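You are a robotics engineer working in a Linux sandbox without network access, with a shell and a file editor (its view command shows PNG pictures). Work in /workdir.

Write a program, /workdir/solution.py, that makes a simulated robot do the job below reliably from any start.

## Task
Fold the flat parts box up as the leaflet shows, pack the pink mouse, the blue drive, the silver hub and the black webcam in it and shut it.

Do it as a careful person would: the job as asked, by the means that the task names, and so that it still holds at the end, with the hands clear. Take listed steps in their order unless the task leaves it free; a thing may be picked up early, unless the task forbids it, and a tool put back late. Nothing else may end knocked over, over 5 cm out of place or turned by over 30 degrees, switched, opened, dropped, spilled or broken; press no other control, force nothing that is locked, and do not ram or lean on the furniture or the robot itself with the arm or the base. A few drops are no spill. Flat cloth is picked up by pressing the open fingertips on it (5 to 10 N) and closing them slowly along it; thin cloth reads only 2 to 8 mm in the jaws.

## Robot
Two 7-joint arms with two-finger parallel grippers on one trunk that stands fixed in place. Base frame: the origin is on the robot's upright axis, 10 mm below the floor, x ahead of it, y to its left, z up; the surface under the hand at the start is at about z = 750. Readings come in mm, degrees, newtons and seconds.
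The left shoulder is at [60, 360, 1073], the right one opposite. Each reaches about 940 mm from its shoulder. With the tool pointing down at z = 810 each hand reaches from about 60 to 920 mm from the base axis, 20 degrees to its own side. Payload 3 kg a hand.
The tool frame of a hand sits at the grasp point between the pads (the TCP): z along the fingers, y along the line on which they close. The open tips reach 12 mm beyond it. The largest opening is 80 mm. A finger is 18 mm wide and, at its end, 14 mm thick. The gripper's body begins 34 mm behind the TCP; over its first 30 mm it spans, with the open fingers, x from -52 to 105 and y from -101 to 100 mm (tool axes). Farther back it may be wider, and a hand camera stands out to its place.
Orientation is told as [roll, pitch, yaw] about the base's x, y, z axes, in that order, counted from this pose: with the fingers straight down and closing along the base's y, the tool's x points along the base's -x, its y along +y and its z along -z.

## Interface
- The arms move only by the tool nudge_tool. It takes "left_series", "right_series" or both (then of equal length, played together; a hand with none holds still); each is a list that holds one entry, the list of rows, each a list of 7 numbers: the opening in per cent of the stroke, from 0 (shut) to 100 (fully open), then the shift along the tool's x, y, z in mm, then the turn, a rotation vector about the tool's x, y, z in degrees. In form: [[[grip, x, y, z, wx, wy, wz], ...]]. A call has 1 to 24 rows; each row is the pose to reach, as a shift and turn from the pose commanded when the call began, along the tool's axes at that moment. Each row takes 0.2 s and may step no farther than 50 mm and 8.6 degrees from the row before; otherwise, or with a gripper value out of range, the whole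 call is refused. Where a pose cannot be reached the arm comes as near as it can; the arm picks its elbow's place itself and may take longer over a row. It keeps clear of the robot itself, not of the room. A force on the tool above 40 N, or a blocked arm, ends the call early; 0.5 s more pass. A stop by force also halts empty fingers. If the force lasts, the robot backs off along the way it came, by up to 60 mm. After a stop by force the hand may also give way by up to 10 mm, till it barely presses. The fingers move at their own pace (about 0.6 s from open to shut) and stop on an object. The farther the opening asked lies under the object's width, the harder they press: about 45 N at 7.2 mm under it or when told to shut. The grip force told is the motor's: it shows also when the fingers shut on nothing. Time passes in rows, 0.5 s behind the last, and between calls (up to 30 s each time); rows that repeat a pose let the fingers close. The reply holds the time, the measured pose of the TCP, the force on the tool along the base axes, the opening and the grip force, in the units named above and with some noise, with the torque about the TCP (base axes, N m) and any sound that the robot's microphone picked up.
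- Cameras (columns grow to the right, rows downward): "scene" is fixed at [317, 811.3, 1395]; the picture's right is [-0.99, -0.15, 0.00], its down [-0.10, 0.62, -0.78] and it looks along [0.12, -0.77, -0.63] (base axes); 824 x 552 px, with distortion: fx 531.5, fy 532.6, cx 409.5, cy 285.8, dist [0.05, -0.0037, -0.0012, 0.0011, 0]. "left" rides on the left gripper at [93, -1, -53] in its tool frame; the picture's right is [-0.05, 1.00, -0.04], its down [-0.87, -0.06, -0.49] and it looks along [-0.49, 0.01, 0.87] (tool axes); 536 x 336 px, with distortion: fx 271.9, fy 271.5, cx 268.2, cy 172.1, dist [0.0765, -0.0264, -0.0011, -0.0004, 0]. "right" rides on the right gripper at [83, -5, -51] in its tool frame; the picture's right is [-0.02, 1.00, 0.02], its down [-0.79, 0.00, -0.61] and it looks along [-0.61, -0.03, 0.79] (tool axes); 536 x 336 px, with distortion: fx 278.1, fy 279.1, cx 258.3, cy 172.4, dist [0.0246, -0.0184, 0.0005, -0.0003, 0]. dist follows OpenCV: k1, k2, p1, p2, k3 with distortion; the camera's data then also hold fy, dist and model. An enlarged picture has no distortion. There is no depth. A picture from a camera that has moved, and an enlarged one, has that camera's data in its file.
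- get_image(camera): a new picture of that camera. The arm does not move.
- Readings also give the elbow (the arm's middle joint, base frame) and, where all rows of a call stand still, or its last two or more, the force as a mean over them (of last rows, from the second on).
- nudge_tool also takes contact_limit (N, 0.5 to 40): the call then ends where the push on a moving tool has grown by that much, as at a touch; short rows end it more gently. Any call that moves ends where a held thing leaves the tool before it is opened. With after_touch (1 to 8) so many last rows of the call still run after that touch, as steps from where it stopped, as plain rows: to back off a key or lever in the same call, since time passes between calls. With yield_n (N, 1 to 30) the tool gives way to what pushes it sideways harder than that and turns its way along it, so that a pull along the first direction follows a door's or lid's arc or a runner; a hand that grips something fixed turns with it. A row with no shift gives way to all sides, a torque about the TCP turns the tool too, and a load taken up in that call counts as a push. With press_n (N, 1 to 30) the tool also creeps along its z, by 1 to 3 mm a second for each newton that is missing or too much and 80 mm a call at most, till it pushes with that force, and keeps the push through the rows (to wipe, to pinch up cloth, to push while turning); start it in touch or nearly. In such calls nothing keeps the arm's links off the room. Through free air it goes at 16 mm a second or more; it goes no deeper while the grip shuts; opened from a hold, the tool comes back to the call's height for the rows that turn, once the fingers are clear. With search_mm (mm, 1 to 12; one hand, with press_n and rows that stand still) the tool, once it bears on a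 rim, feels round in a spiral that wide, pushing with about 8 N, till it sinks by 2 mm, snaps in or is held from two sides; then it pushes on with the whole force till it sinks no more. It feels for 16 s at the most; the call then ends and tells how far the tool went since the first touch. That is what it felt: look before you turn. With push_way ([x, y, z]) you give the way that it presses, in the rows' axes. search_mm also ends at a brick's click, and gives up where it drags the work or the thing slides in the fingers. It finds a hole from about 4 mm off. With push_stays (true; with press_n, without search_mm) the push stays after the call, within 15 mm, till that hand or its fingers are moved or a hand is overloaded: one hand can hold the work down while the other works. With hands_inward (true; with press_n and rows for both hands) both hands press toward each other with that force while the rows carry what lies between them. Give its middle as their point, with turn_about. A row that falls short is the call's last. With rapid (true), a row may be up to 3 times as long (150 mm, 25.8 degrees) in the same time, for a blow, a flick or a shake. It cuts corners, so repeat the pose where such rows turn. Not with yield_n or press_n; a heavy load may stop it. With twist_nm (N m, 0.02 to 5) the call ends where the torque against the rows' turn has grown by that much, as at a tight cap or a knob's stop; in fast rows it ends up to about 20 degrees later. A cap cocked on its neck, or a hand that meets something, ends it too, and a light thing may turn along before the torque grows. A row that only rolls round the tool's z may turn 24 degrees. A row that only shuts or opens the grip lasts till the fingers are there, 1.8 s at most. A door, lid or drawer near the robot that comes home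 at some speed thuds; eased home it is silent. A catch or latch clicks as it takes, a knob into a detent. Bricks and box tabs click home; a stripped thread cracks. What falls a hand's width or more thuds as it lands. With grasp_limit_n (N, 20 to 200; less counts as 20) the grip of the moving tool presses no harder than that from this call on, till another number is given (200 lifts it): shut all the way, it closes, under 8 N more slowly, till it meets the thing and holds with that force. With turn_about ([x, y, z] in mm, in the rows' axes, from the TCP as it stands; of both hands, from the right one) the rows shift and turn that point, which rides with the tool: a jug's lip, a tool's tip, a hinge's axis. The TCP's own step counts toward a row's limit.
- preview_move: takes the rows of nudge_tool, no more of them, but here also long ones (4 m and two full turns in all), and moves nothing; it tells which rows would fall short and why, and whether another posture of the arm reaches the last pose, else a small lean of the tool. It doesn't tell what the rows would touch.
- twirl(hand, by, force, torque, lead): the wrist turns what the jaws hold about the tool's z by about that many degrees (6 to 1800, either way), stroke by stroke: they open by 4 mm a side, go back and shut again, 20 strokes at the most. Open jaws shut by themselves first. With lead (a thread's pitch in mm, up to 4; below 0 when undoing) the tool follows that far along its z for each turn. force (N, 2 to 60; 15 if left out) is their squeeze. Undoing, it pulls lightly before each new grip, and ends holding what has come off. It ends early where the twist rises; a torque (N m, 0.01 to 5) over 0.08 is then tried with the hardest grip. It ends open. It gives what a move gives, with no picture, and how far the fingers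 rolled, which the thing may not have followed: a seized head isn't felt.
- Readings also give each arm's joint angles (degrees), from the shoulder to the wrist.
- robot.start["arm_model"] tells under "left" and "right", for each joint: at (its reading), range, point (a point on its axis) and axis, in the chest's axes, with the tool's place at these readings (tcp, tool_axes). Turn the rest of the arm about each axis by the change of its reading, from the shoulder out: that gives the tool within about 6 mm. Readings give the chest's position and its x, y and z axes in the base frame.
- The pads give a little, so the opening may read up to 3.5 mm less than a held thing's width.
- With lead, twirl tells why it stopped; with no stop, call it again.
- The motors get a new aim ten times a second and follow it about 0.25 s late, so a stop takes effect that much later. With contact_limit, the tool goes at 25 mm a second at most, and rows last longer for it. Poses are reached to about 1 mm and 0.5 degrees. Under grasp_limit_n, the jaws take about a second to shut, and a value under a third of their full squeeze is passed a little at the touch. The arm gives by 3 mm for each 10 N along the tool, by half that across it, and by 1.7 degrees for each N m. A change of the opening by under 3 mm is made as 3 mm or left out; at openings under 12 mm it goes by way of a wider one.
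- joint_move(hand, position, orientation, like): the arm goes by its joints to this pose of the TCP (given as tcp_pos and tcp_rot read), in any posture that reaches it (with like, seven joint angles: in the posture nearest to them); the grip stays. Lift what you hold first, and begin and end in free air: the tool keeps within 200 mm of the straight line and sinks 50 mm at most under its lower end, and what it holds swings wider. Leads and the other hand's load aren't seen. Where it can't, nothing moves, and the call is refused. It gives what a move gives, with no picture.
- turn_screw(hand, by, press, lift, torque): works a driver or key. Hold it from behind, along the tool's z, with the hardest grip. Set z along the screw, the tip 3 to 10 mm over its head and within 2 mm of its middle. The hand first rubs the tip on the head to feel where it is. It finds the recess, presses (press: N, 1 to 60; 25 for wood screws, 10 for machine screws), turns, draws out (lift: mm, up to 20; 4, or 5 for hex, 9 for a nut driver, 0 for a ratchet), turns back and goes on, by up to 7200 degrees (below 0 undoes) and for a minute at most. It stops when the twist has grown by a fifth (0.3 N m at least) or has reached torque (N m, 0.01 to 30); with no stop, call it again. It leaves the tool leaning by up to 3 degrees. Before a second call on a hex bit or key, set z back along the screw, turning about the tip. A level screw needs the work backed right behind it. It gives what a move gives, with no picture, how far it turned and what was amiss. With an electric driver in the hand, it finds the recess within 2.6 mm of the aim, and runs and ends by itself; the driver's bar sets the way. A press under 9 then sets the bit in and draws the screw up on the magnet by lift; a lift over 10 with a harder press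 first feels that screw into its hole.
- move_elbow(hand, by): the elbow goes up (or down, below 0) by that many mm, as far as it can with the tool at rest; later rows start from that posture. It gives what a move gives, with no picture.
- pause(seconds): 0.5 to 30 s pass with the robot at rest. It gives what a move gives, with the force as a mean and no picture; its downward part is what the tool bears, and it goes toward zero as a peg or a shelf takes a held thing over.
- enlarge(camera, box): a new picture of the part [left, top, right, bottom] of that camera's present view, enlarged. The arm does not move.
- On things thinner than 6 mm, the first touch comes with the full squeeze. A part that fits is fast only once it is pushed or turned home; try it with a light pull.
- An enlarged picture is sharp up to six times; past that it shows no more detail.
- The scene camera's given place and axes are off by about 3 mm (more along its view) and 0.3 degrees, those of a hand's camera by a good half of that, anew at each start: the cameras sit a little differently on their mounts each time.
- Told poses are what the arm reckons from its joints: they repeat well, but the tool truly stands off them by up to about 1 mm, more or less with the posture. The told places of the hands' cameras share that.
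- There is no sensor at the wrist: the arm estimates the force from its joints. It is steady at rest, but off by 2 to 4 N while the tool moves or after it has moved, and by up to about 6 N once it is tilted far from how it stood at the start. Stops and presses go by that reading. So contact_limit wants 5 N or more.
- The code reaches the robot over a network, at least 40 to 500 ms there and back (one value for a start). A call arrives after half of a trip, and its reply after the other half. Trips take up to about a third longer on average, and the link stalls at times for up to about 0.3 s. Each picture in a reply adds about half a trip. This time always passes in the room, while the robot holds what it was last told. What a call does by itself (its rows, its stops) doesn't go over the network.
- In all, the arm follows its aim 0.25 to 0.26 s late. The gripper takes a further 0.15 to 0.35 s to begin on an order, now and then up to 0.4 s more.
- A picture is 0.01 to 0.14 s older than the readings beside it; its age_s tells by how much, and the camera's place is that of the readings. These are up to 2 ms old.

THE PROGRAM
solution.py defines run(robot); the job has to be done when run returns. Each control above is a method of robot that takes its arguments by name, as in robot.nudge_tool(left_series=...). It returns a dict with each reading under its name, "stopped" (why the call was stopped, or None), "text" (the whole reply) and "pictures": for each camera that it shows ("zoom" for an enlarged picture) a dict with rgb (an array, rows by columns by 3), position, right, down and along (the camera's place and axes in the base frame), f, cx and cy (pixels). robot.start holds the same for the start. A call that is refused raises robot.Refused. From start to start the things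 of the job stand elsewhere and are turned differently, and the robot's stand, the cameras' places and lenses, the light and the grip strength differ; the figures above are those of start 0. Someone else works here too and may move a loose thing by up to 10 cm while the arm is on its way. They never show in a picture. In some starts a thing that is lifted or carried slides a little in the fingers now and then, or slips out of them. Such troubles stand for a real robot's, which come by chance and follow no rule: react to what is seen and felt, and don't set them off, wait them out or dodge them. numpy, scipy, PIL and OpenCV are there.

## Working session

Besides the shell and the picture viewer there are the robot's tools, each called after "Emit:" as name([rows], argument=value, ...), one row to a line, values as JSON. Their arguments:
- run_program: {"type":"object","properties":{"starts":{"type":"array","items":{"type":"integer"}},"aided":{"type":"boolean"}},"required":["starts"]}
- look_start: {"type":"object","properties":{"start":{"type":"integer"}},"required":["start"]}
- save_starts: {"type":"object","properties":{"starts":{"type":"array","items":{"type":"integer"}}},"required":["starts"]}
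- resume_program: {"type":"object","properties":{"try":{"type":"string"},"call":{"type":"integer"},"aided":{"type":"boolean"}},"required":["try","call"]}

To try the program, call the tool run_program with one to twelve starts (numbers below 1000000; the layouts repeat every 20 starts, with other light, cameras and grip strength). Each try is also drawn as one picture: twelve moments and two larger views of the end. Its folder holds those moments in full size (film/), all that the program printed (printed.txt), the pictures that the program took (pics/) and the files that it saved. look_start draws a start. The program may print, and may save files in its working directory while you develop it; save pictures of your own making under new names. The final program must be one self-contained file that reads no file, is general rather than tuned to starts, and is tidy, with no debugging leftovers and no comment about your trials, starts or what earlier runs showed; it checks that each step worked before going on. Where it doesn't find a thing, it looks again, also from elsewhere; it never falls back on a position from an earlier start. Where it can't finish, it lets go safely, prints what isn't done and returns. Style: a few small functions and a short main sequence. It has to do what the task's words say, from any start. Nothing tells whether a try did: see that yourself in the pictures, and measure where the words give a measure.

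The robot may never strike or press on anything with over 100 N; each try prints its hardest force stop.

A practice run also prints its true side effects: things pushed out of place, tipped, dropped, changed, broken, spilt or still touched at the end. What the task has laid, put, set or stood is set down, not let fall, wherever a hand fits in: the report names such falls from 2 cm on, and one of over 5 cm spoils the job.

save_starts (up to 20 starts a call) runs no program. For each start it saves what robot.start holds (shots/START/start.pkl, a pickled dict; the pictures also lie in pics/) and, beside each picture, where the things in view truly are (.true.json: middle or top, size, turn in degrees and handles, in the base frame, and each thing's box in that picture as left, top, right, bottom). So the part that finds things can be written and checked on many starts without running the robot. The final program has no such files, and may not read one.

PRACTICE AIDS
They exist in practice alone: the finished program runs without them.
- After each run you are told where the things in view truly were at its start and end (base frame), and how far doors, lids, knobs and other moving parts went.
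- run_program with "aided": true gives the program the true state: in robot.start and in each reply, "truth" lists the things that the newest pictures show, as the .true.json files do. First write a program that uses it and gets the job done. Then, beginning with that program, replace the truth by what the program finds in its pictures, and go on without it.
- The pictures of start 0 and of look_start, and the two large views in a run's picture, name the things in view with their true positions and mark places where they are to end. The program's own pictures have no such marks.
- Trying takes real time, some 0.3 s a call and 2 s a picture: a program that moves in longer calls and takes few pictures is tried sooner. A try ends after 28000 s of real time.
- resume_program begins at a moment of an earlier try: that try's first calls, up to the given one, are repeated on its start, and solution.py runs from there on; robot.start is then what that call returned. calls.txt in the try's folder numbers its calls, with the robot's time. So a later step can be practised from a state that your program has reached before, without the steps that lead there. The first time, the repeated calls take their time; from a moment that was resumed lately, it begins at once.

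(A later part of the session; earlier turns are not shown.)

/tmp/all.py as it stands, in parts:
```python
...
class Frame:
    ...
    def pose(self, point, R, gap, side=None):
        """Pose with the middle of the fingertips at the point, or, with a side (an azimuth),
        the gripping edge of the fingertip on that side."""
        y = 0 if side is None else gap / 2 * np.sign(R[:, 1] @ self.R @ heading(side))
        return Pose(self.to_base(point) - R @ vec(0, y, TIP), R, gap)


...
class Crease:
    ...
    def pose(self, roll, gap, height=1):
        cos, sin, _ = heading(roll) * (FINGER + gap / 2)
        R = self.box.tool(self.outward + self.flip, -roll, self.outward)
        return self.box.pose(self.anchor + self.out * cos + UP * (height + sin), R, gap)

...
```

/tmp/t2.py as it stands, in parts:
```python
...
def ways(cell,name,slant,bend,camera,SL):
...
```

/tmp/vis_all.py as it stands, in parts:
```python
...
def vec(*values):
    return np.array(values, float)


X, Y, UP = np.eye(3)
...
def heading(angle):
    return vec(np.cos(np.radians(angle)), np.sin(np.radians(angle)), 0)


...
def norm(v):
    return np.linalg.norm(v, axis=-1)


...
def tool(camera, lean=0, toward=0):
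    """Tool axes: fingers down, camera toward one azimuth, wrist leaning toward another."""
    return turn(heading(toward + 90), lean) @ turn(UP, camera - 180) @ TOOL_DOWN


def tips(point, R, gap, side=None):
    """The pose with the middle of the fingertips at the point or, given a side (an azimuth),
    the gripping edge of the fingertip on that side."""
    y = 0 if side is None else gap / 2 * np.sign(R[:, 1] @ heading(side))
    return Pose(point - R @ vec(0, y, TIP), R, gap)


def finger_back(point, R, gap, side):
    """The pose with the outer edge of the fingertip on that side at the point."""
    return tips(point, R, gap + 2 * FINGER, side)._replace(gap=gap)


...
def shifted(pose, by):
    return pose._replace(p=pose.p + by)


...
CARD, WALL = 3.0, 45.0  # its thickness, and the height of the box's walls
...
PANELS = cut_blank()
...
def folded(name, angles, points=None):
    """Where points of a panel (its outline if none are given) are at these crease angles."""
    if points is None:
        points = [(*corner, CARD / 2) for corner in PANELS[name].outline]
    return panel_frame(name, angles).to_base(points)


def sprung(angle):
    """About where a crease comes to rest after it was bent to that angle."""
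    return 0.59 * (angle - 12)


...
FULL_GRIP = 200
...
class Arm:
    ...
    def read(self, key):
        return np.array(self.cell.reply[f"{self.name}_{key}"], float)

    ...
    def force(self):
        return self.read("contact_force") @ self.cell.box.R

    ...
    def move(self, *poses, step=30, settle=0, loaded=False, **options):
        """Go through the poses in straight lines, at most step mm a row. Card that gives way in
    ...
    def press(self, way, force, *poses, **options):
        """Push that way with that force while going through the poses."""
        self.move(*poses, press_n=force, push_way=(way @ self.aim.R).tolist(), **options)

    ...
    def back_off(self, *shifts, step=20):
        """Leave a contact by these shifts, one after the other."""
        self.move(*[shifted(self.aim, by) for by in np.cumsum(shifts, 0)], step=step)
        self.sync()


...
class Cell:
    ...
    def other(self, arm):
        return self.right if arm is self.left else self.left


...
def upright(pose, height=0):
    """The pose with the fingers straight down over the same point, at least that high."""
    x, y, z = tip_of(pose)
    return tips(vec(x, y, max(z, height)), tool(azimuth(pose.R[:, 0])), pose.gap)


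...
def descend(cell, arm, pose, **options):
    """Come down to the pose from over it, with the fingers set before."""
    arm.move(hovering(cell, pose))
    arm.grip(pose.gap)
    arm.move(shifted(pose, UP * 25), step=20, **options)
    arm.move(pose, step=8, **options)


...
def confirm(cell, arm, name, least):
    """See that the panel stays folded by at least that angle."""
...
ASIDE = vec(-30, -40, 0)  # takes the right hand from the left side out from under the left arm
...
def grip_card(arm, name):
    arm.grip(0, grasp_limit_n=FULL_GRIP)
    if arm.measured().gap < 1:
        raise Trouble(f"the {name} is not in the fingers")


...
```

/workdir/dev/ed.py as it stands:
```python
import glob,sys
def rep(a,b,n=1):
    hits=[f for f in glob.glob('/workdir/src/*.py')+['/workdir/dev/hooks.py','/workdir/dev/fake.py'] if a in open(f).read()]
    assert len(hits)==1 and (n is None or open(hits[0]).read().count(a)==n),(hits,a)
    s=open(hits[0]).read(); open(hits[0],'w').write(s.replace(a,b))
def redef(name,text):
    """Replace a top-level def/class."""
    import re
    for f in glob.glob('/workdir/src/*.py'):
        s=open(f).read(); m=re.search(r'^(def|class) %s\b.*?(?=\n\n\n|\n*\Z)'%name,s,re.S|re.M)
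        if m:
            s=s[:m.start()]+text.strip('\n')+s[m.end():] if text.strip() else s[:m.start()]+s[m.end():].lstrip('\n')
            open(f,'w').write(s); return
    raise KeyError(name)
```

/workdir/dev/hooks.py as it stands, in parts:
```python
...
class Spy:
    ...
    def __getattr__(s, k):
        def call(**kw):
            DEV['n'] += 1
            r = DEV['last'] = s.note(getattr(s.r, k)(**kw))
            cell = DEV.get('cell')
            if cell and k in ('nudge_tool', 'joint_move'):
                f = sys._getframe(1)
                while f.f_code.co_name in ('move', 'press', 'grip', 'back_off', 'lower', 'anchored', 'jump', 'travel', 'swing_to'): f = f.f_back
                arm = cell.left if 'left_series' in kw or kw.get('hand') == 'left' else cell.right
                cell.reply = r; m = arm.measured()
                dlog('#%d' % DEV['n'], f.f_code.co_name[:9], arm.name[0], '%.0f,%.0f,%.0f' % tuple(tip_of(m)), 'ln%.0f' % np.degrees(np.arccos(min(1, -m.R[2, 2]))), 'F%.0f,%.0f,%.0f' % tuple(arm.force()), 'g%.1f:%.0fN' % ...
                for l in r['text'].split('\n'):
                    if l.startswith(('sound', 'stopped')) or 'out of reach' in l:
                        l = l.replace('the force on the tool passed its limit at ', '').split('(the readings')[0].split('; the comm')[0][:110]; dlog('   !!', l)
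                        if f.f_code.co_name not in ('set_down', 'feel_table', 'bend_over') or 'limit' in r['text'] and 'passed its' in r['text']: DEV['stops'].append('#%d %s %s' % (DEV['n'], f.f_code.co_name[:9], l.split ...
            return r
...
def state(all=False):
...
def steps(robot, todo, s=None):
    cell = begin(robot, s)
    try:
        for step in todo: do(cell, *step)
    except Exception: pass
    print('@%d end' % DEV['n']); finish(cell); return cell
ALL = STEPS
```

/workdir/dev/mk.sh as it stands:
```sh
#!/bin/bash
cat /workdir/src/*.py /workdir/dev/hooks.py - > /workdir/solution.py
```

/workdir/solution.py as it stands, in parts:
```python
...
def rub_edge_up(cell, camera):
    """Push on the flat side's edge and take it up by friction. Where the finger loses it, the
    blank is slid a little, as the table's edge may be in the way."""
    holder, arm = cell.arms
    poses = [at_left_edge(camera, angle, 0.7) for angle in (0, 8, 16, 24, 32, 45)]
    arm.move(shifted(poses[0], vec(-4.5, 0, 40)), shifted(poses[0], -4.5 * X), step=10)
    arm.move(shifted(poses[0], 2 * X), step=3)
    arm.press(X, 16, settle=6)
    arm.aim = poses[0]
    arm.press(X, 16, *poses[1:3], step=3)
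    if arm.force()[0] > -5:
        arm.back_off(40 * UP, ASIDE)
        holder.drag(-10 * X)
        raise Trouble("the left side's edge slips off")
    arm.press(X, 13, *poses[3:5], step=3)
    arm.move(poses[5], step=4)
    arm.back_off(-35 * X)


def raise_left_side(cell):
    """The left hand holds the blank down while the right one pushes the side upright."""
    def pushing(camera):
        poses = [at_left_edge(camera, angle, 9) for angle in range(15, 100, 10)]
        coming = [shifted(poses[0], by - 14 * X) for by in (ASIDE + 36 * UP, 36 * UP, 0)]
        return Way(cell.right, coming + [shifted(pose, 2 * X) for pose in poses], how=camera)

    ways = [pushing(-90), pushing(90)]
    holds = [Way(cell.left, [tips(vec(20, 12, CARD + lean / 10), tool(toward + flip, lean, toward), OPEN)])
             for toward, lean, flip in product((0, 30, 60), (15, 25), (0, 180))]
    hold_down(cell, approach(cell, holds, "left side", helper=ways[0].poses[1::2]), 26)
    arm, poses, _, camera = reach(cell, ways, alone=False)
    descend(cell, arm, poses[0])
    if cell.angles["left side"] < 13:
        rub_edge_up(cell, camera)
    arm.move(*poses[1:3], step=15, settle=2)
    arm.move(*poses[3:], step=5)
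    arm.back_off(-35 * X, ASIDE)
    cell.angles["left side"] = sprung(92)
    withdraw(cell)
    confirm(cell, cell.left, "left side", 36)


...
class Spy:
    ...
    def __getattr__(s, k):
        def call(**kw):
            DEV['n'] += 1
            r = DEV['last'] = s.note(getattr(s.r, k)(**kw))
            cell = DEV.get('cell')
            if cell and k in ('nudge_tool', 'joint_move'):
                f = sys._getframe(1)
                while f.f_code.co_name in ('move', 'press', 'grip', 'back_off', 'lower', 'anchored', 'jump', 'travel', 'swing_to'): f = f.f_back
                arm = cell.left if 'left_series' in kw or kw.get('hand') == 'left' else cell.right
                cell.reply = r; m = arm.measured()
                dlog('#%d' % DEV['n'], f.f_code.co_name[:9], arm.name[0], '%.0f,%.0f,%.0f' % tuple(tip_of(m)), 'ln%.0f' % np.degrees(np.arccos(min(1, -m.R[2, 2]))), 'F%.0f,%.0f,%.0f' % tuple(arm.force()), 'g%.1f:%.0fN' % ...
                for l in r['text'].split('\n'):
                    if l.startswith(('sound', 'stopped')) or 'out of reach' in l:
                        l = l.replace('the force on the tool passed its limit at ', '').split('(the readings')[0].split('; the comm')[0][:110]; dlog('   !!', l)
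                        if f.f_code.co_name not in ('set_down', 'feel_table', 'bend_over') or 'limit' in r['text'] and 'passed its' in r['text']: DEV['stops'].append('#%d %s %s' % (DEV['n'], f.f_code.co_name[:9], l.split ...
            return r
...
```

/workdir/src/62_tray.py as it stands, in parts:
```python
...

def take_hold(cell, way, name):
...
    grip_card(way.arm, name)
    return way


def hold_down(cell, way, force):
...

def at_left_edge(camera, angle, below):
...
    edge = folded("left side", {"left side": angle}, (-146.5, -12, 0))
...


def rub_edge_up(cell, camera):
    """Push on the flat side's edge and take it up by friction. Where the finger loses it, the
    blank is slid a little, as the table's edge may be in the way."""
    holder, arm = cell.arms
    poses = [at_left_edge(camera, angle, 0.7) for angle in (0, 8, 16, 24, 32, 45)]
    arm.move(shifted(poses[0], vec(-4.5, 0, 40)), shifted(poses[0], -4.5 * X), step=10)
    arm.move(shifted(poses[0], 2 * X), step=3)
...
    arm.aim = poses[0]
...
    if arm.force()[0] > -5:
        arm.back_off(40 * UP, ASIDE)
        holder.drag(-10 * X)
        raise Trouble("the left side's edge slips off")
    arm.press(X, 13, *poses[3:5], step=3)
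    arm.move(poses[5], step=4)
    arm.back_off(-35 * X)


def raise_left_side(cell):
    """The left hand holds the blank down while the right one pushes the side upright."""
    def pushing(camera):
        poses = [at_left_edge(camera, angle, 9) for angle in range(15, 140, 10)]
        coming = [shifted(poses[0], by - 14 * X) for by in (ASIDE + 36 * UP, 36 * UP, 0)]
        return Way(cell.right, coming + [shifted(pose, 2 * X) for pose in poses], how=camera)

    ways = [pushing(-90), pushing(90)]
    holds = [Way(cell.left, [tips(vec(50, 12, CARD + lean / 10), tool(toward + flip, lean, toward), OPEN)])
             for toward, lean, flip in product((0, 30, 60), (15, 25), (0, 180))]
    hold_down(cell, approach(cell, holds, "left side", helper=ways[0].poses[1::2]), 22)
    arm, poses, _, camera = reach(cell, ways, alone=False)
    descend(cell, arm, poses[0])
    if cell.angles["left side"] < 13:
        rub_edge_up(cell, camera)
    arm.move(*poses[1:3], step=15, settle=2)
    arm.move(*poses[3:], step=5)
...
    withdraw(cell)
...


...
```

```bash
cd /workdir && export OMP_NUM_THREADS=1
python3 - <<'E'
exec(open('dev/ed.py').read())
redef("take_hold",'''
def take_hold(cell, way, name):
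    """Grip the side or wall at the way's first pose. The hand follows the edge of a slanting side
    while its fingers bring that upright."""
    grip, angles = way.poses[0], np.arange(np.clip(cell.angles[name], 35, 88), 90, 5)
    outward = heading(PANELS[name].outward)
    poses = [shifted(grip, (WALL - 9.5 / sin) * cos * outward + WALL * (sin - 1) * UP)
             ._replace(gap=19 * cos / sin + 1) for cos, sin, _ in map(heading, angles)]
    descend(cell, way.arm, poses[0]._replace(gap=poses[0].gap + 34))
    way.arm.grip(poses[0].gap + 7)
    way.arm.move(*poses, grip, settle=1, grasp_limit_n=FULL_GRIP)
    grip_card(way.arm, name)
    return way
''')
redef("at_left_edge",'''
def at_left_edge(camera, angle, below):
    """The pose with the back of a finger on the left side and its tip that far below the edge."""
    lean = np.clip(angle / 4 - 4, -1, 15)
    cos, sin, _ = heading(max(angle, 90 - lean))
    edge = folded("left side", {"left side": angle}, (-146.5, -12, 0))
    return finger_back(edge + below * vec(cos, 0, -sin), tool(camera, lean, 180), 14, 0)
''')
rep("arm.press(X, 16, settle=6)","arm.press(X, 15, settle=6)")
rep("arm.press(X, 16, *poses[1:3], step=3)","arm.press(X, 15, *poses[1:3], step=3)")
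rep("range(15, 100, 10)","range(15, 140, 10)")
rep("tips(vec(20, 12, CARD + lean / 10)","tips(vec(50, 12, CARD + lean / 10)")
rep("helper=ways[0].poses[1::2]), 26)","helper=ways[0].poses[1::2]), 22)")
rep("""    arm.back_off(-35 * X, ASIDE)
    cell.angles["left side"] = sprung(92)""","""    arm.back_off(-50 * X, ASIDE)
    cell.angles["left side"] = sprung(128)""")
rep('confirm(cell, cell.left, "left side", 36)','confirm(cell, cell.left, "left side", 52)')
rep("""'g%.1f:%.0fN' % (m.gap, arm.read('grip_force')), state())""","""'g%.1f:%.0fN' % (m.gap, arm.read('grip_force')), 'oF%.0f,%.0f,%.0f' % tuple(cell.other(arm).force()) if norm(cell.other(arm).force()) > 7 else '', state())""")
E
python3 dev/one.py "range(20)" "[1]"
```

```text
0 w2,0:21 | 1 w10,0:5 | 2 w2,0:21 | 3 w2,0:21 | 4 w10,0:7 | 5 w2,0:21 | 6 w2,0:21 | 7 w2,0:21 | 8 w2,0:19 | 9 w2,0:21 | 10 w2,0:22 | 11 w2,0:21 | 12 w2,0:21 | 13 w2,0:21 | 14 w2,0:21 | 15 w2,0:22 | 16 w2,0:21 | 17 w2,0:21 | 18 w0,0:2 | 19 w2,0:21
```

```bash
cd /workdir && export OMP_NUM_THREADS=1 && python3 - <<'E'
exec(open('dev/ed.py').read())
redef("take_hold",'''
def take_hold(cell, way, name):
    """Grip the side or wall at the way's first pose. The hand follows the edge of a slanting side
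    while its fingers bring that upright."""
    grip, (cos, sin, _) = way.poses[0], heading(np.clip(cell.angles[name], 35, 90))
    slanting = shifted(grip, (WALL - 9.5 / sin) * cos * heading(PANELS[name].outward) + WALL * (sin - 1) * UP)
    width = 19 * cos / sin + CARD
    descend(cell, way.arm, slanting._replace(gap=width + 32))
    way.arm.grip(width + 5, grasp_limit_n=FULL_GRIP)
    way.arm.move(grip, step=8)
    grip_card(way.arm, name)
    return way
''')
E
dev/mk.sh <<'E'
def run(robot): steps(robot, ALL)
E
```

```text
(no output)
```

Emit:
run_program(starts=[14,62,72], aided=true)

```text
start 14: the program ran to its end; ended at 861 s after 496 calls; force stops 0; side effects: none; picture: runs/121_start14/film.png
truly, at the start (base frame, mm): flat parts box middle [458.0, 160.0, 745.0], turned -8.0 degrees; pink mouse middle [379.0, -285.0, 759.0], turned -151.0 degrees; flat parts box inside top [459.0, 162.0, 746.0], turned -8.0 degrees; blue drive middle [465.0, -179.0, 752.0], turned 73.0 degrees; silver hub middle [340.0, -162.0, 752.0], turned 83.0 degrees; black webcam middle [654.0, -156.0, 756.0], turned 141.0 degrees; box leaflet middle [772.0, 241.0, 876.0], turned -85.0 degrees; flat parts box right side middle [581.0, 143.0, 745.0], turned to 0.0 degrees (shut 90.0, open 0.0); flat parts box right back ear middle [596.0, 246.0, 745.0], turned to 0.0 degrees (shut 90.0, open 0.0); flat parts box right front ear middle [566.0, 37.0, 745.0], turned to -0.0 degrees (shut 90.0, open 0.0); flat parts box back wall middle [473.0, 263.0, 745.0], turned to -0.0 degrees (shut 90.0, open 0.0); flat parts box front wall middle [444.0, 57.0, 745.0], turned to -0.0 degrees (shut 90.0, open 0.0); flat parts box right lid wing middle [600.0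, 348.0, 745.0], turned to 0.0 degrees (shut 90.0, open 0.0); flat parts box wall top middle [440.0, 31.0, 745.0], turned to -0.0 degrees (shut 90.0, open 0.0); flat parts box inner wall middle [437.0, 6.0, 745.0], turned to 0.0 degrees (shut 90.0, open 0.0); flat parts box lid middle [487.0, 361.0, 745.0], turned to 0.0 degrees (shut 90.0, open 0.0)
truly, at the end (base frame, mm): flat parts box middle [483.0, 4.0, 745.0], turned 4.0 degrees; pink mouse middle [379.0, -285.0, 759.0], turned -151.0 degrees; flat parts box inside top [483.0, 6.0, 746.0], turned 4.0 degrees; blue drive middle [465.0, -179.0, 752.0], turned 73.0 degrees; silver hub middle [340.0, -162.0, 752.0], turned 83.0 degrees; black webcam middle [654.0, -156.0, 756.0], turned 141.0 degrees; flat parts box wall top middle [489.0, -74.0, 790.0], turned to 84.8 degrees (shut 90.0, open 0.0); flat parts box inner wall middle [488.0, -70.0, 768.0], turned to 94.2 degrees (shut 90.0, open 0.0); flat parts box front wall middle [489.0, -77.0, 768.0], turned to 89.4 degrees (shut 90.0, open 0.0); flat parts box right front ear middle [561.0, -69.0, 767.0], turned to 89.6 degrees (shut 90.0, open 0.0); flat parts box right side middle [584.0, 11.0, 768.0], turned to 90.3 degrees (shut 90.0, open 0.0); flat parts box left side middle [382.0, -3.0, 768.0], turned to 90.2 degrees (shut 90.0, open 0.0); flat parts box right back ear middle [553.0, 89.0, 767.0], turned to 87.0 degrees (shut 90.0, open 0.0); flat parts box left back ear middle [402.0, 79.0, 767.0], turned to 86.1 degrees (shut 90.0, open 0.0); flat parts box back wall middle [476.0, 105.0, 756.0], turned to 29.0 degrees (shut 90.0, open 0.0); flat parts box lid middle [470.0, 192.0, 803.0], turned to -0.8 degrees (shut 90.0, open 0.0)
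truly, parts that move: flat parts box right side turns from 90 (shut) to 0 (open) degrees: 0 at the start, 0 to 162.1 on the way, 90.3 at the end; flat parts box right back ear turns from 90 (shut) to 0 (open) degrees: 0 at the start, -76.5 to 164.3 on the way, 87 at the end; flat parts box right front ear turns from 90 (shut) to 0 (open) degrees: -0 at the start, -76.2 to 137.3 on the way, 89.6 at the end; flat parts box back wall turns from 90 (shut) to 0 (open) degrees: -0 at the start, -1.4 to 81 on the way, 29 at the end; flat parts box front wall turns from 90 (shut) to 0 (open) degrees: -0 at the start, -0.6 to 90.7 on the way, 89.4 at the end; flat parts box right lid wing turns from 90 (shut) to 0 (open) degrees: 0 at the start, 0 to 69.1 on the way, 40.4 at the end; flat parts box wall top turns from 90 (shut) to 0 (open) degrees: -0 at the start, -0 to 98.5 on the way, 84.8 at the end; flat parts box inner wall turns from 90 (shut) to 0 (open) degrees: 0 at the start, 0 to 108.2 on the way, 94.2 at the end
@442 bend_panel lw iw=94 wt=85 e2,2,2,2 R(no hand finds room) R(no hand finds room) R(no hand finds room) R(no hand finds room) FAIL no hand finds room
@496 end

start 62: the program ran to its end; ended at 1628 s after 773 calls; force stops 3, the hardest at 60 N; side effects: none; picture: runs/121_start62/film.png
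truly, at the start (base frame, mm): flat parts box middle [616.0, 100.0, 738.0], turned 21.0 degrees; pink mouse middle [461.0, -157.0, 752.0], turned -139.0 degrees; flat parts box inside top [616.0, 102.0, 740.0], turned 21.0 degrees; blue drive middle [570.0, -201.0, 745.0], turned -138.0 degrees; silver hub middle [607.0, -281.0, 745.0], turned -22.0 degrees; black webcam middle [425.0, -291.0, 750.0], turned -49.0 degrees; flat parts box back wall middle [580.0, 198.0, 738.0], turned to -0.0 degrees (shut 90.0, open 0.0); flat parts box front wall middle [653.0, 2.0, 738.0], turned to -0.0 degrees (shut 90.0, open 0.0); flat parts box right side middle [733.0, 144.0, 738.0], turned to 0.0 degrees (shut 90.0, open 0.0); flat parts box left side middle [500.0, 56.0, 738.0], turned to 0.0 degrees (shut 90.0, open 0.0); flat parts box wall top middle [662.0, -22.0, 738.0], turned to -0.0 degrees (shut 90.0, open 0.0); flat parts box right back ear middle [696.0, 241.0, 738.0], turned to 0.0 degrees (shut 90.0, open 0.0); flat parts box right front ear middle [770.0, 44.0, 738.0], turned to -0.0 degrees (shut 90.0, open 0.0); flat parts box inner wall middle [671.0, -46.0, 738.0], turned to 0.0 degrees (shut 90.0, open 0.0); flat parts box left back ear middle [464.0, 153.0, 738.0], turned to 0.0 degrees (shut 90.0, open 0.0); flat parts box left front ear middle [538.0, -44.0, 738.0], turned to -0.0 degrees (shut 90.0, open 0.0)
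truly, at the end (base frame, mm): flat parts box middle [573.0, 95.0, 738.0], turned -4.0 degrees; pink mouse middle [523.0, 86.0, 755.0], turned -144.0 degrees; flat parts box inside top [573.0, 96.0, 740.0], turned -4.0 degrees; blue drive middle [558.0, 152.0, 748.0], turned 175.0 degrees; silver hub middle [633.0, 121.0, 748.0], turned -68.0 degrees; black webcam middle [593.0, 74.0, 753.0], turned -50.0 degrees; flat parts box lid flap middle [588.0, 286.0, 893.0], turned to 82.8 degrees (shut 90.0, open 0.0); flat parts box lid middle [586.0, 259.0, 817.0], turned to 40.3 degrees (shut 90.0, open 0.0); flat parts box right lid wing middle [681.0, 239.0, 829.0], turned to 90.6 degrees (shut 90.0, open 0.0); flat parts box left lid wing middle [488.0, 254.0, 829.0], turned to 90.5 degrees (shut 90.0, open 0.0); flat parts box wall top middle [567.0, 16.0, 783.0], turned to 90.8 degrees (shut 90.0, open 0.0); flat parts box front wall middle [567.0, 13.0, 761.0], turned to 89.4 degrees (shut 90.0, open 0.0); flat parts box inner wall middle [567.0, 20.0, 761.0], turned to 88.2 degrees (shut 90.0, open 0.0); flat parts box right back ear middle [655.0, 168.0, 761.0], turned to 88.0 degrees (shut 90.0, open 0.0); flat parts box left back ear middle [503.0, 180.0, 761.0], turned to 87.1 degrees (shut 90.0, open 0.0); flat parts box back wall middle [581.0, 198.0, 745.0], turned to 17.5 degrees (shut 90.0, open 0.0)
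truly, parts that move: flat parts box back wall turns from 90 (shut) to 0 (open) degrees: -0 at the start, -1.4 to 90.6 on the way, 17.5 at the end; flat parts box front wall turns from 90 (shut) to 0 (open) degrees: -0 at the start, -0.5 to 90.7 on the way, 89.4 at the end; flat parts box right side turns from 90 (shut) to 0 (open) degrees: 0 at the start, 0 to 162.6 on the way, 90.4 at the end; flat parts box left side turns from 90 (shut) to 0 (open) degrees: 0 at the start, 0 to 160.4 on the way, 90.5 at the end; flat parts box wall top turns from 90 (shut) to 0 (open) degrees: -0 at the start, -0 to 98.5 on the way, 90.8 at the end; flat parts box right back ear turns from 90 (shut) to 0 (open) degrees: 0 at the start, -78.8 to 161 on the way, 88 at the end; flat parts box right front ear turns from 90 (shut) to 0 (open) degrees: -0 at the start, -78.6 to 139.1 on the way, 89.6 at the end; flat parts box inner wall turns from 90 (shut) to 0 (open) degrees: 0 at the start, 0 to 107.9 on the way, 88.2 at the end
@313 roll_front_w fw=90 iw=99 rfe=90 wt=80 e1 #345 rock_home slip 
@557 raise_back_w bw=13 e2,1!,1 #569 raise_bac slip 
@655 shut bw=36 f=83 iw=88 l=40 wt=91 e0,4!bw+78f+48l+58,2bw+73,1,1,1 R(the lid springs back) #731 swing_lid 60 N  R #750 swing_lid 42 N  R #771 swing_lid 50 N  R FAIL the left arm stopped in row 6 (left hand): the force on the tool passe
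@773 end

start 72: the program ran to its end; ended at 1554 s after 888 calls; force stops 4, the hardest at 47 N; side effects: none; picture: runs/121_start72/film.png
truly, at the start (base frame, mm): flat parts box middle [391.0, 219.0, 740.0], turned 3.0 degrees; pink mouse middle [449.0, -101.0, 755.0], turned -125.0 degrees; flat parts box inside top [391.0, 221.0, 741.0], turned 3.0 degrees; blue drive middle [458.0, -7.0, 747.0], turned -22.0 degrees; silver hub middle [618.0, -48.0, 747.0], turned -4.0 degrees; black webcam middle [589.0, 109.0, 752.0], turned 20.0 degrees; flat parts box right lid wing middle [495.0, 430.0, 740.0], turned to 0.0 degrees (shut 90.0, open 0.0); flat parts box right back ear middle [510.0, 328.0, 740.0], turned to 0.0 degrees (shut 90.0, open 0.0); box leaflet middle [767.0, 303.0, 871.0], turned -76.0 degrees; flat parts box lid middle [381.0, 422.0, 740.0], turned to 0.0 degrees (shut 90.0, open 0.0); flat parts box lid flap middle [377.0, 516.0, 740.0], turned to 0.0 degrees (shut 90.0, open 0.0); flat parts box back wall middle [386.0, 323.0, 740.0], turned to -0.0 degrees (shut 90.0, open 0.0); flat parts box right side middle [515.0, 225.0, 740.0], turned to 0.0 degrees (shut 90.0, open 0.0); flat parts box left lid wing middle [267.0, 420.0, 740.0], turned to 0.0 degrees (shut 90.0, open 0.0)
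truly, at the end (base frame, mm): flat parts box middle [410.0, 340.0, 740.0], turned -6.0 degrees; pink mouse middle [360.0, 325.0, 758.0], turned -145.0 degrees; flat parts box inside top [411.0, 341.0, 741.0], turned -6.0 degrees; blue drive middle [397.0, 389.0, 750.0], turned 176.0 degrees; silver hub middle [469.0, 359.0, 750.0], turned -68.0 degrees; black webcam middle [430.0, 312.0, 755.0], turned -52.0 degrees; flat parts box wall top middle [403.0, 261.0, 785.0], turned to 86.6 degrees (shut 90.0, open 0.0); flat parts box inner wall middle [403.0, 265.0, 763.0], turned to 92.5 degrees (shut 90.0, open 0.0); flat parts box front wall middle [402.0, 258.0, 763.0], turned to 89.3 degrees (shut 90.0, open 0.0); flat parts box left side middle [309.0, 350.0, 763.0], turned to 89.4 degrees (shut 90.0, open 0.0); flat parts box right side middle [512.0, 330.0, 763.0], turned to 89.9 degrees (shut 90.0, open 0.0); flat parts box left back ear middle [342.0, 427.0, 763.0], turned to 86.6 degrees (shut 90.0, open 0.0); flat parts box right back ear middle [494.0, 411.0, 762.0], turned to 87.5 degrees (shut 90.0, open 0.0); flat parts box lid flap middle [434.0, 570.0, 863.0], turned to 77.7 degrees (shut 90.0, open 0.0); flat parts box lid middle [429.0, 522.0, 797.0], turned to 34.2 degrees (shut 90.0, open 0.0); flat parts box left lid wing middle [331.0, 523.0, 811.0], turned to 87.4 degrees (shut 90.0, open 0.0)
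truly, parts that move: flat parts box right lid wing turns from 90 (shut) to 0 (open) degrees: 0 at the start, 0 to 165.3 on the way, 87 at the end; flat parts box right back ear turns from 90 (shut) to 0 (open) degrees: 0 at the start, -73.9 to 164.1 on the way, 87.5 at the end; flat parts box lid turns from 90 (shut) to 0 (open) degrees: 0 at the start, -2.2 to 95.8 on the way, 34.2 at the end; flat parts box lid flap turns from 90 (shut) to 0 (open) degrees: 0 at the start, -59.7 to 140.2 on the way, 77.7 at the end; flat parts box back wall turns from 90 (shut) to 0 (open) degrees: -0 at the start, -1.4 to 90.6 on the way, 7.3 at the end; flat parts box right side turns from 90 (shut) to 0 (open) degrees: 0 at the start, 0 to 161.9 on the way, 89.9 at the end; flat parts box left lid wing turns from 90 (shut) to 0 (open) degrees: 0 at the start, 0 to 166.1 on the way, 87.4 at the end; flat parts box left back ear turns from 90 (shut) to 0 (open) degrees: 0 at the start, -64.4 to 137.9 on the way, 86.6 at the end
@141 flatten_side ls lbe=-32 lfe=-32 ls=92 e1,3,1 #164 flatten_s 40 N  R 
@606 pack pm epm(1,-0,88),1,pm>85(3,-1,88),pm(0,0,88),1,pm(-2,-0,-88) R(pink mouse is not in the fingers) 
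@667 pack sh esh(-2,-0,-1),1,pm(-4,1,-88),bd(1,-3,3),sh>24(-1,1,2),sh(-1,1,2),1,pm(-4,1,-85),bd(1,-3,0),sh(-4,1,1) #678 carry_in slip R(silver hub is not in the fingers) 
@732 shut bw=7 f=78 l=34 e1,2f+59,1f+77,1,0bw+79 #768 tuck_flap 42 N  R #818 views_ove 40 N  R #838 swing_lid 47 N  R R(the lid springs back) FAIL the lid springs back
@888 end
```

```bash
cd /workdir; for s in 14 62 72; do cut -c1-110 runs/121_start$s/summary.txt | head -21; echo; done; dev/lg 121 14 412 446 | cut -c1-140
```

```text
@0 survey  
@28 raise_left_s ls=64 e1,1 
@65 place_box t e1 
@79 raise_right_ rs=18 e2,2 
@109 flatten_side rs rbe=-37 rfe=-36 rs=93 e2,1 
@144 flatten_side ls lbe=-34 lfe=-33 ls=92 e1,1 
@177 fold_ear lfe lfe=89 ls=82 e3,0lfe+9 
@205 fold_ear rfe rfe=86 e2,2 
@232 fold_ear lbe lbe=86 ls=90 e0,1ls+10 
@261 fold_ear rbe rbe=87 rs=80 e0,1 
@291 raise_front_ fw=20 rs=90 e1,2 
@320 roll_front_w fw=89 iw=98 rfe=90 wt=80 e1 
@366 press_front_ iw=90 wt=90 e2 
@377 place_box l e2 
@393 raise_back_w bw=28 e2,1 
@412 bend_panel rw rw=40 e2,0 
@442 bend_panel lw iw=94 wt=85 e2,2,2,2 R(no hand finds room) R(no hand finds room) R(no hand finds room) R(no

@0 survey  
@26 raise_left_s ls=64 e1,0 
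@61 place_box t e1 
@75 raise_right_ rs=19 rw=5 e1,1 
@105 flatten_side rs rbe=-40 rfe=-40 rs=95 e2,1 
@139 flatten_side ls lbe=-36 lfe=-35 ls=94 rs=90 e1,2 
@172 fold_ear lfe lfe=89 ls=84 e2,1 
@200 fold_ear rfe rfe=87 e2,1 
@227 fold_ear lbe lbe=87 ls=90 e0,1ls+9 
@255 fold_ear rbe rbe=88 rs=85 e2ls+9,2rbe+6 
@284 raise_front_ fw=22 rs=90 e2,1 
@313 roll_front_w fw=90 iw=99 rfe=90 wt=80 e1 #345 rock_home the held thing left the tool 
@360 press_front_ iw=90 wt=89 e1 
@371 place_box l e1 
@387 raise_back_w bw=28 e2,1 
@407 bend_panel rw rw=40 e2,3 
@437 bend_panel lw lw=40 e2,1 
@468 bend_panel f bw=7 f=56 e2,3 
@499 fold_wing rw rw=93 e2,2rw+6 
@528 fold_wing lw lw=93 e1,3 
@557 raise_back_w bw=13 e2,1!,1 #569 raise_bac the held thing left the tool 

@0 survey  
@28 raise_left_s ls=63 e1,1 
@64 place_box t e0 
@78 raise_right_ rs=18 e1,1 
@107 flatten_side rs rbe=-35 rfe=-35 rs=92 e1,3 
@141 flatten_side ls lbe=-32 lfe=-32 ls=92 e1,3,1 #164 flatten_s 40 N  R 
@199 fold_ear lfe lfe=89 ls=81 e1,2 
@227 fold_ear rfe rfe=87 e2,2 
@254 fold_ear lbe lbe=87 ls=90 e1,1 
@282 fold_ear rbe rbe=88 rs=79 e2,2 
@311 raise_front_ fw=22 rs=90 e1,2rs-10 
@340 roll_front_w fw=90 iw=99 rfe=90 wt=80 e2 
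@386 press_front_ iw=89 wt=90 e2 
@397 place_box l e1 
@413 raise_back_w bw=28 e1,0 
@433 bend_panel rw rw=41 e2,1 
@464 bend_panel lw lw=41 e2,1 
@496 bend_panel f bw=8 f=56 e2,1 
@528 fold_wing rw rw=89 e2,1 
@558 fold_wing lw lw=90 e1,2lw+10 
@587 raise_back_w bw=19 e1,1 

#412 LOOK True {'bw': 28} box-2,+1,-0.5
===== bend_panel rw
#413 rise l -2,99,152 ln0 F1,-0,-1 g79.6:0N  box-2,+1,-0.5
#414 stand_by l -5,511,280 ln0 F1,-2,-1 g79.6:0N  box-2,+1,-0.5
#415 reach r -0,-78,230 ln0 F-3,-2,-1 g79.9:0N  box-2,+1,-0.5
   way 0 of 2
#417 views_ove r -0,-78,152 ln0 F-2,0,-1 g0.0:25N  box-2,+1,-0.5
#418 LOOK True {'bw': 28} box-1,+2,-0.3
#419 descend r 0,-78,151 ln0 F-3,-0,-2 g34.9:0N  box-1,+2,-0.3
#420 descend r 0,-78,151 ln0 F-3,-0,-2 g34.9:0N  box-1,+2,-0.3
#421 descend r -0,-78,49 ln0 F-3,1,-1 g34.9:0N  box-1,+2,-0.3
#422 descend r 0,-78,24 ln0 F-2,-2,-1 g34.9:0N  box-1,+2,-0.3
#423 take_hold r 0,-78,24 ln0 F-2,-2,-0 g9.7:19N  
#424 take_hold r 0,-78,24 ln0 F-2,-2,-0 g9.4:32N  
#425 grip_card r 0,-78,24 ln0 F-2,-2,0 g9.4:32N  
#426 reach l 141,254,151 ln45 F-2,2,1 g79.6:0N  iw=91
   way 0 of 4
#427 descend l 141,254,152 ln45 F-2,3,0 g69.5:0N  
#428 descend l 141,254,152 ln45 F-2,3,0 g69.5:0N  
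#429 descend l 140,254,119 ln45 F-4,2,-1 g69.5:0N  
#430 descend l 140,254,94 ln45 F-3,2,1 g69.5:0N  
#431 bend_pane l 123,177,137 ln45 F-1,1,-2 g11.5:0N  l=2
#432 grip_card l 123,177,137 ln45 F-1,2,-2 g2.2:32N  rw=0
#433 bend_pane l 106,197,123 ln26 F-3,1,-2 g2.2:32N  l=0 rw=69
#434 bend_pane l 106,197,123 ln25 F-2,0,-2 g50.4:0N  rw=40
#435 bend_pane l 111,208,149 ln25 F-1,-0,-2 g50.4:0N  
#436 let_go r 0,-78,24 ln0 F-1,0,-0 g31.7:0N  
#437 rise r 0,-79,151 ln0 F0,1,-1 g31.7:0N  
#438 stand_by r -84,-526,280 ln0 F-1,1,-1 g31.7:0N  bw=31
#439 reach l 109,168,230 ln0 F1,-0,-3 g50.4:0N  
   way 0 of 4
#441 views_ove l 109,168,151 ln0 F-0,0,-0 g79.9:0N  
#442 LOOK True {'rw': 42} 
===== bend_panel lw
#443 rise l 109,169,160 ln0 F2,-2,-2 g79.9:0N  
#444 stand_by l -6,513,280 ln0 F0,-1,-1 g79.9:0N  
#445 reach r -0,-78,230 ln0 F-1,-1,-2 g31.7:0N  
   way 0 of 2
#447 views_ove r -0,-79,159 ln0 F-3,0,-1 g0.0:25N  
#448 LOOK True {'bw': 32} 
#449 descend r 0,-78,167 ln0 F-3,0,-0 g34.9:0N  
#450 descend r 0,-78,167 ln0 F-3,0,-0 g34.9:0N  
#451 descend r 0,-78,49 ln0 F-1,-1,-1 g34.9:0N  
#452 descend r 0,-78,24 ln0 F-0,-1,1 g34.9:0N  
#453 take_hold r 0,-78,24 ln0 F-1,-1,1 g9.7:19N  
#454 take_hold r 0,-78,24 ln0 F-1,-1,1 g9.7:32N  
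#455 grip_card r 0,-78,24 ln0 F-1,-1,1 g9.4:32N  
  why l j6@4:-90 rm@0:-43 ot@0:-43 cd@15:8 | j6@3:-35 rm@0:-43 ot@0:-43 cd@15:8 | j6@5:-33 rm@4:-13 ot@4:-13 cd@15:8 dq142 th99
  why l j6@4:-90 rm@0:-44 ot@0:-44 cd@15:10 | j6@3:-35 rm@0:-43 ot@0:-43 cd@15:10 | j6@5:-33 rm@4:-13 ot@4:-13 cd@15:10 dq258 th99
  why l j4@0:-19 rm@0:-32 ot@0:-32 cd@15:-2 | j4@0:-19 rm@0:-34 ot@0:-34 cd@15:-2 | j4@0:-9 rm@0:26 ot@0:26 cd@15:-2 dq29 th99
  why l j4@0:-19 rm@0:-32 ot@0:-32 cd@10:5 | j4@0:-19 rm@0:-34 ot@0:-34 cd@10:5 | j7@9:-13 rm@0:26 ot@0:26 cd@10:5 dq346 th99
RETRY bend panel: left wing failed: no hand finds room
#456 let_go r 0,-78,24 ln0 F-0,-1,1 g31.7:0N  wt=87
#457 rise r -0,-78,167 ln0 F-1,-3,-2 g31.7:0N  
#458 reach r -0,-79,230 ln0 F-3,-2,-2 g31.7:0N  
   way 0 of 2
#460 views_ove r -0,-79,167 ln0 F-2,-2,0 g0.0:25N  
#461 LOOK True {'bw': 31} box-2,+1,-0.1
#462 descend r -0,-78,163 ln0 F-1,-0,0 g34.9:0N  box-2,+1,-0.1
#463 descend r -0,-78,163 ln0 F-1,-0,0 g34.9:0N  box-2,+1,-0.1
#464 descend r -0,-78,49 ln0 F-3,-0,-0 g34.9:0N  box-2,+1,-0.1
#465 descend r 0,-77,24 ln0 F-3,-2,-0 g34.9:0N  box-2,+1,-0.1
#466 take_hold r -0,-78,24 ln0 F-2,-2,-2 g9.7:18N  box-2,+0,-0.1 iw=93
#467 take_hold r -0,-78,24 ln0 F-2,-2,-1 g9.4:32N  box-2,+0,-0.1
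#468 grip_card r -0,-78,24 ln0 F-1,-2,-1 g9.4:32N  box-2,+0,-0.1
  why l j6@3:-32 rm@0:-44 ot@0:-44 cd@15:8 | j6@5:-34 rm@0:-44 ot@0:-44 cd@15:8 | j6@5:-34 rm@5:-15 ot@5:-15 cd@15:8 dq179 th99
  why l j6@3:-33 rm@0:-44 ot@0:-44 cd@15:10 | j6@3:-34 rm@0:-44 ot@0:-44 cd@15:10 | j6@5:-34 rm@5:-15 ot@5:-15 cd@15:10 dq197 th99
  why l j4@0:-18 rm@0:-31 ot@0:-31 cd@15:-2 | j4@0:-19 rm@0:-34 ot@0:-34 cd@15:-2 | j4@0:-9 rm@0:28 ot@0:28 cd@15:-2 dq28 th99
  why l j4@0:-18 rm@0:-31 ot@0:-31 cd@10:5 | j4@0:-19 rm@0:-34 ot@0:-34 cd@10:5 | j7@9:-13 rm@0:27 ot@0:27 cd@10:5 dq346 th99
RETRY bend panel: left wing failed: no hand finds room
#469 let_go r -0,-78,24 ln0 F-1,-3,-2 g31.7:0N  box-2,+0,-0.1
#470 rise r -0,-78,163 ln0 F-2,-2,-2 g31.7:0N  box-2,+0,-0.1
#471 reach r -0,-78,230 ln0 F-1,-3,-1 g31.7:0N  box-2,+0,-0.1
   way 0 of 2
#473 views_ove r 0,-79,163 ln0 F-2,-0,-0 g0.0:25N  box-2,+0,-0.1
#474 LOOK True {'bw': 30} box-1,+2,+0.1
#475 descend r 1,-78,160 ln0 F-0,0,-1 g34.9:0N  box-1,+2,+0.1
#476 descend r 1,-78,160 ln0 F-1,0,-2 g34.9:0N  box-1,+2,+0.1
#477 descend r 0,-78,49 ln0 F-2,-3,1 g34.9:0N  box-1,+2,+0.1
#478 descend r -0,-78,24 ln0 F-2,-1,-1 g34.9:0N  box-1,+2,+0.1
#479 take_hold r -0,-78,24 ln0 F-2,-1,-1 g9.7:19N  
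#480 take_hold r -0,-78,24 ln0 F-3,-1,-1 g9.4:32N  
#481 grip_card r -0,-78,24 ln0 F-3,-2,-1 g9.4:32N  
  why l j6@3:-32 rm@0:-46 ot@0:-46 cd@15:8 | j6@5:-35 rm@0:-46 ot@0:-46 cd@15:8 | j6@5:-35 rm@5:-17 ot@5:-17 cd@15:8 dq180 th99
  why l j6@3:-33 rm@0:-46 ot@0:-46 cd@15:10 | j6@5:-35 rm@0:-46 ot@0:-46 cd@15:10 | j6@5:-35 rm@5:-17 ot@5:-17 cd@15:10 dq195 th99
  why l j4@6:-9 rm@6:-12 ot@6:-12 cd@15:-2 | j4@0:-19 rm@0:-35 ot@0:-35 cd@15:-2 | j4@0:-9 rm@0:28 ot@0:28 cd@15:-2 dq28 th99
  why l j4@6:-9 rm@6:-12 ot@6:-12 cd@10:5 | j4@0:-19 rm@0:-35 ot@0:-35 cd@10:5 | j7@9:-13 rm@0:28 ot@0:28 cd@10:5 dq346 th99
RETRY bend panel: left wing failed: no hand finds room
#482 let_go r -0,-78,24 ln0 F-3,-2,-2 g31.7:0N  bw=29 wt=86
#483 rise r -0,-78,160 ln0 F-2,-1,-1 g31.7:0N  
#484 reach r 0,-78,229 ln0 F-1,1,-1 g31.7:0N  
   way 0 of 2
#486 views_ove r -0,-78,160 ln0 F-2,-1,-0 g0.0:25N  
#487 LOOK True {'bw': 30} box-1,+1,+0.0
#488 descend r 0,-78,157 ln0 F-0,-1,-1 g34.9:0N  box-1,+1,+0.0
#489 descend r 0,-78,157 ln0 F-0,-1,-1 g34.9:0N  box-1,+1,+0.0
#490 descend r 0,-78,49 ln0 F-2,-1,-1 g34.9:0N  box-1,+1,+0.0
#491 descend r -0,-78,23 ln0 F-3,-0,1 g34.9:0N  box-1,+1,+0.0
#492 take_hold r -0,-78,24 ln0 F-3,-0,1 g9.7:18N  iw=95
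#493 take_hold r -0,-78,24 ln0 F-3,-1,2 g9.4:32N  
#494 grip_card r -0,-78,24 ln0 F-2,-1,2 g9.4:32N  
  why l j6@3:-33 rm@0:-48 ot@0:-48 cd@15:8 | j6@3:-35 rm@0:-48 ot@0:-48 cd@15:8 | j6@5:-33 rm@5:-11 ot@5:-11 cd@15:8 dq145 th99
  why l j6@4:-90 rm@0:-49 ot@0:-49 cd@15:10 | j6@3:-35 rm@0:-48 ot@0:-48 cd@15:10 | j6@5:-33 rm@5:-10 ot@5:-10 cd@15:10 dq256 th99
  why l j4@5:-9 rm@6:-12 ot@6:-12 cd@15:-2 | j4@0:-18 rm@0:-36 ot@0:-36 cd@15:-2 | j4@0:-8 rm@0:28 ot@0:28 cd@15:-2 dq28 th99
  why l j4@5:-9 rm@6:-12 ot@6:-12 cd@10:5 | j4@0:-18 rm@0:-36 ot@0:-36 cd@10:5 | j7@9:-13 rm@0:28 ot@0:28 cd@10:5 dq346 th99
RETRY bend panel: left wing failed: no hand finds room
#495 let_go r -0,-78,24 ln0 F-2,-1,2 g31.7:0N  
#496 rise r 0,-79,158 ln0 F-1,-1,-1 g31.7:0N  
FAIL no hand finds room
```

```bash
cd /workdir && dev/lg 121 62 660 697 | cut -c1-140;  dev/lg 121 72 736 772 | cut -c1-140
```

```text
#660 descend r -0,-71,118 ln30 F1,-1,0 g80.0:0N  
#661 descend r -0,-71,118 ln30 F1,-1,-0 g80.0:0N  
#662 descend r -0,-70,77 ln30 F1,-0,1 g80.0:0N  
#663 descend r 0,-70,53 ln30 F1,0,4 g80.0:0N  
#664 hold_down r 0,-69,52 ln30 F-3,-1,19 g80.0:0N  
#665 reach l 0,303,119 ln20 F-1,0,1 g79.6:0N oF-3,-1,19 
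   way 0 of 2
#666 descend l 0,304,119 ln20 F-1,0,1 g79.6:0N oF-3,-1,18 
#667 descend l 0,304,119 ln20 F-1,0,1 g79.6:0N oF-3,-0,18 
#668 descend l -1,304,50 ln20 F-1,-1,0 g79.6:0N oF-4,-1,20 
#669 descend l -1,304,25 ln20 F0,-1,0 g79.6:0N oF-3,-0,18 
#670 swing_lid l 0,128,173 ln20 F-1,0,-0 g79.6:0N oF1,-1,8 box+1,-27,+0.2 iw=89 l=7 wt=90
#671 swing_lid l -0,46,122 ln29 F1,-0,2 g79.6:0N oF1,-2,8 box+1,-27,+0.2 bw=91 l=30
#672 swing_lid l 0,50,115 ln30 F1,1,1 g79.6:0N oF1,-2,9 box+1,-27,+0.2
#673 swing_lid r -0,-110,39 ln30 F2,1,0 g80.0:0N  box+0,-51,+0.2 bw=88 l=21
#674 swing_lid l -0,54,63 ln42 F-1,1,2 g79.6:0N  box+1,-54,+0.2 lbe=90 l=19
#675 tuck_flap r 0,-115,150 ln30 F2,-1,0 g80.0:0N  box+1,-56,+0.2
#676 tuck_flap r 0,-63,103 ln30 F2,-1,1 g80.0:0N  box+1,-57,+0.2
#677 tuck_flap r -0,-64,92 ln30 F1,-1,1 g80.0:0N  box+1,-57,+0.2
#678 tuck_flap l 0,52,61 ln38 F-1,1,2 g79.6:0N  box+1,-57,+0.2 bw=90
#679 tuck_flap r 0,-68,82 ln30 F2,-0,2 g80.0:0N  box+1,-57,+0.2
#680 tuck_flap l 1,51,59 ln34 F-1,1,1 g79.6:0N  box+1,-60,+0.2 l=22 rbe=90
#681 tuck_flap r 0,-70,72 ln30 F1,-0,1 g80.0:0N  box+1,-60,+0.2
#682 tuck_flap l 0,49,57 ln31 F0,1,2 g80.0:1N  box+1,-60,+0.2 l=28
#683 tuck_flap r 0,-71,63 ln30 F2,-0,1 g80.0:0N  box+1,-60,+0.2
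#684 tuck_flap l 1,48,57 ln27 F-2,2,8 g80.0:1N  box+1,-60,+0.2 f=53 l=33
#685 tuck_flap r 0,-73,58 ln30 F2,-1,1 g80.0:0N oF-2,2,8 box+1,-60,+0.2 f=55
#686 tuck_flap l 1,49,58 ln24 F-5,6,17 g80.0:1N  box+1,-60,+0.2 f=52
#687 tuck_flap r 0,-73,58 ln30 F2,-4,1 g80.0:0N oF-2,5,16 box+1,-60,+0.2
#688 tuck_flap l 1,48,59 ln21 F-6,7,22 g80.0:0N  box+1,-60,+0.2 f=51 l=35
#689 tuck_flap r 0,-74,57 ln31 F2,-5,1 g80.0:0N oF-5,7,22 box+1,-60,+0.2
#690 tuck_flap l 2,48,61 ln19 F-7,10,29 g79.6:0N oF2,-8,1 box+1,-60,+0.2 f=48
#691 tuck_flap r 0,-133,58 ln30 F2,-0,-0 g80.0:0N oF-0,-1,15 box+1,-61,+0.2 f=5 l=53
#692 tuck_flap l 2,45,48 ln18 F-4,2,18 g80.0:2N  box+1,-61,+0.2 bw=84 f=-32 l=67
#693 tuck_flap l 2,45,49 ln17 F-2,1,15 g80.0:1N  box+1,-61,+0.2
#694 tuck_flap l 1,48,52 ln17 F2,-1,5 g80.0:1N  box+1,-61,+0.2 f=-18
#695 rise l 1,48,228 ln16 F1,-1,-1 g79.6:0N  box-0,-69,+0.2 f=-4 l=35
#696 rise r 1,-133,110 ln30 F2,-1,0 g80.0:0N  box-0,-69,+0.2
#697 stand_by r -83,-700,280 ln0 F2,0,1 g80.0:0N  box-0,-69,+0.2 bw=48 lbe=87 rbe=88
```

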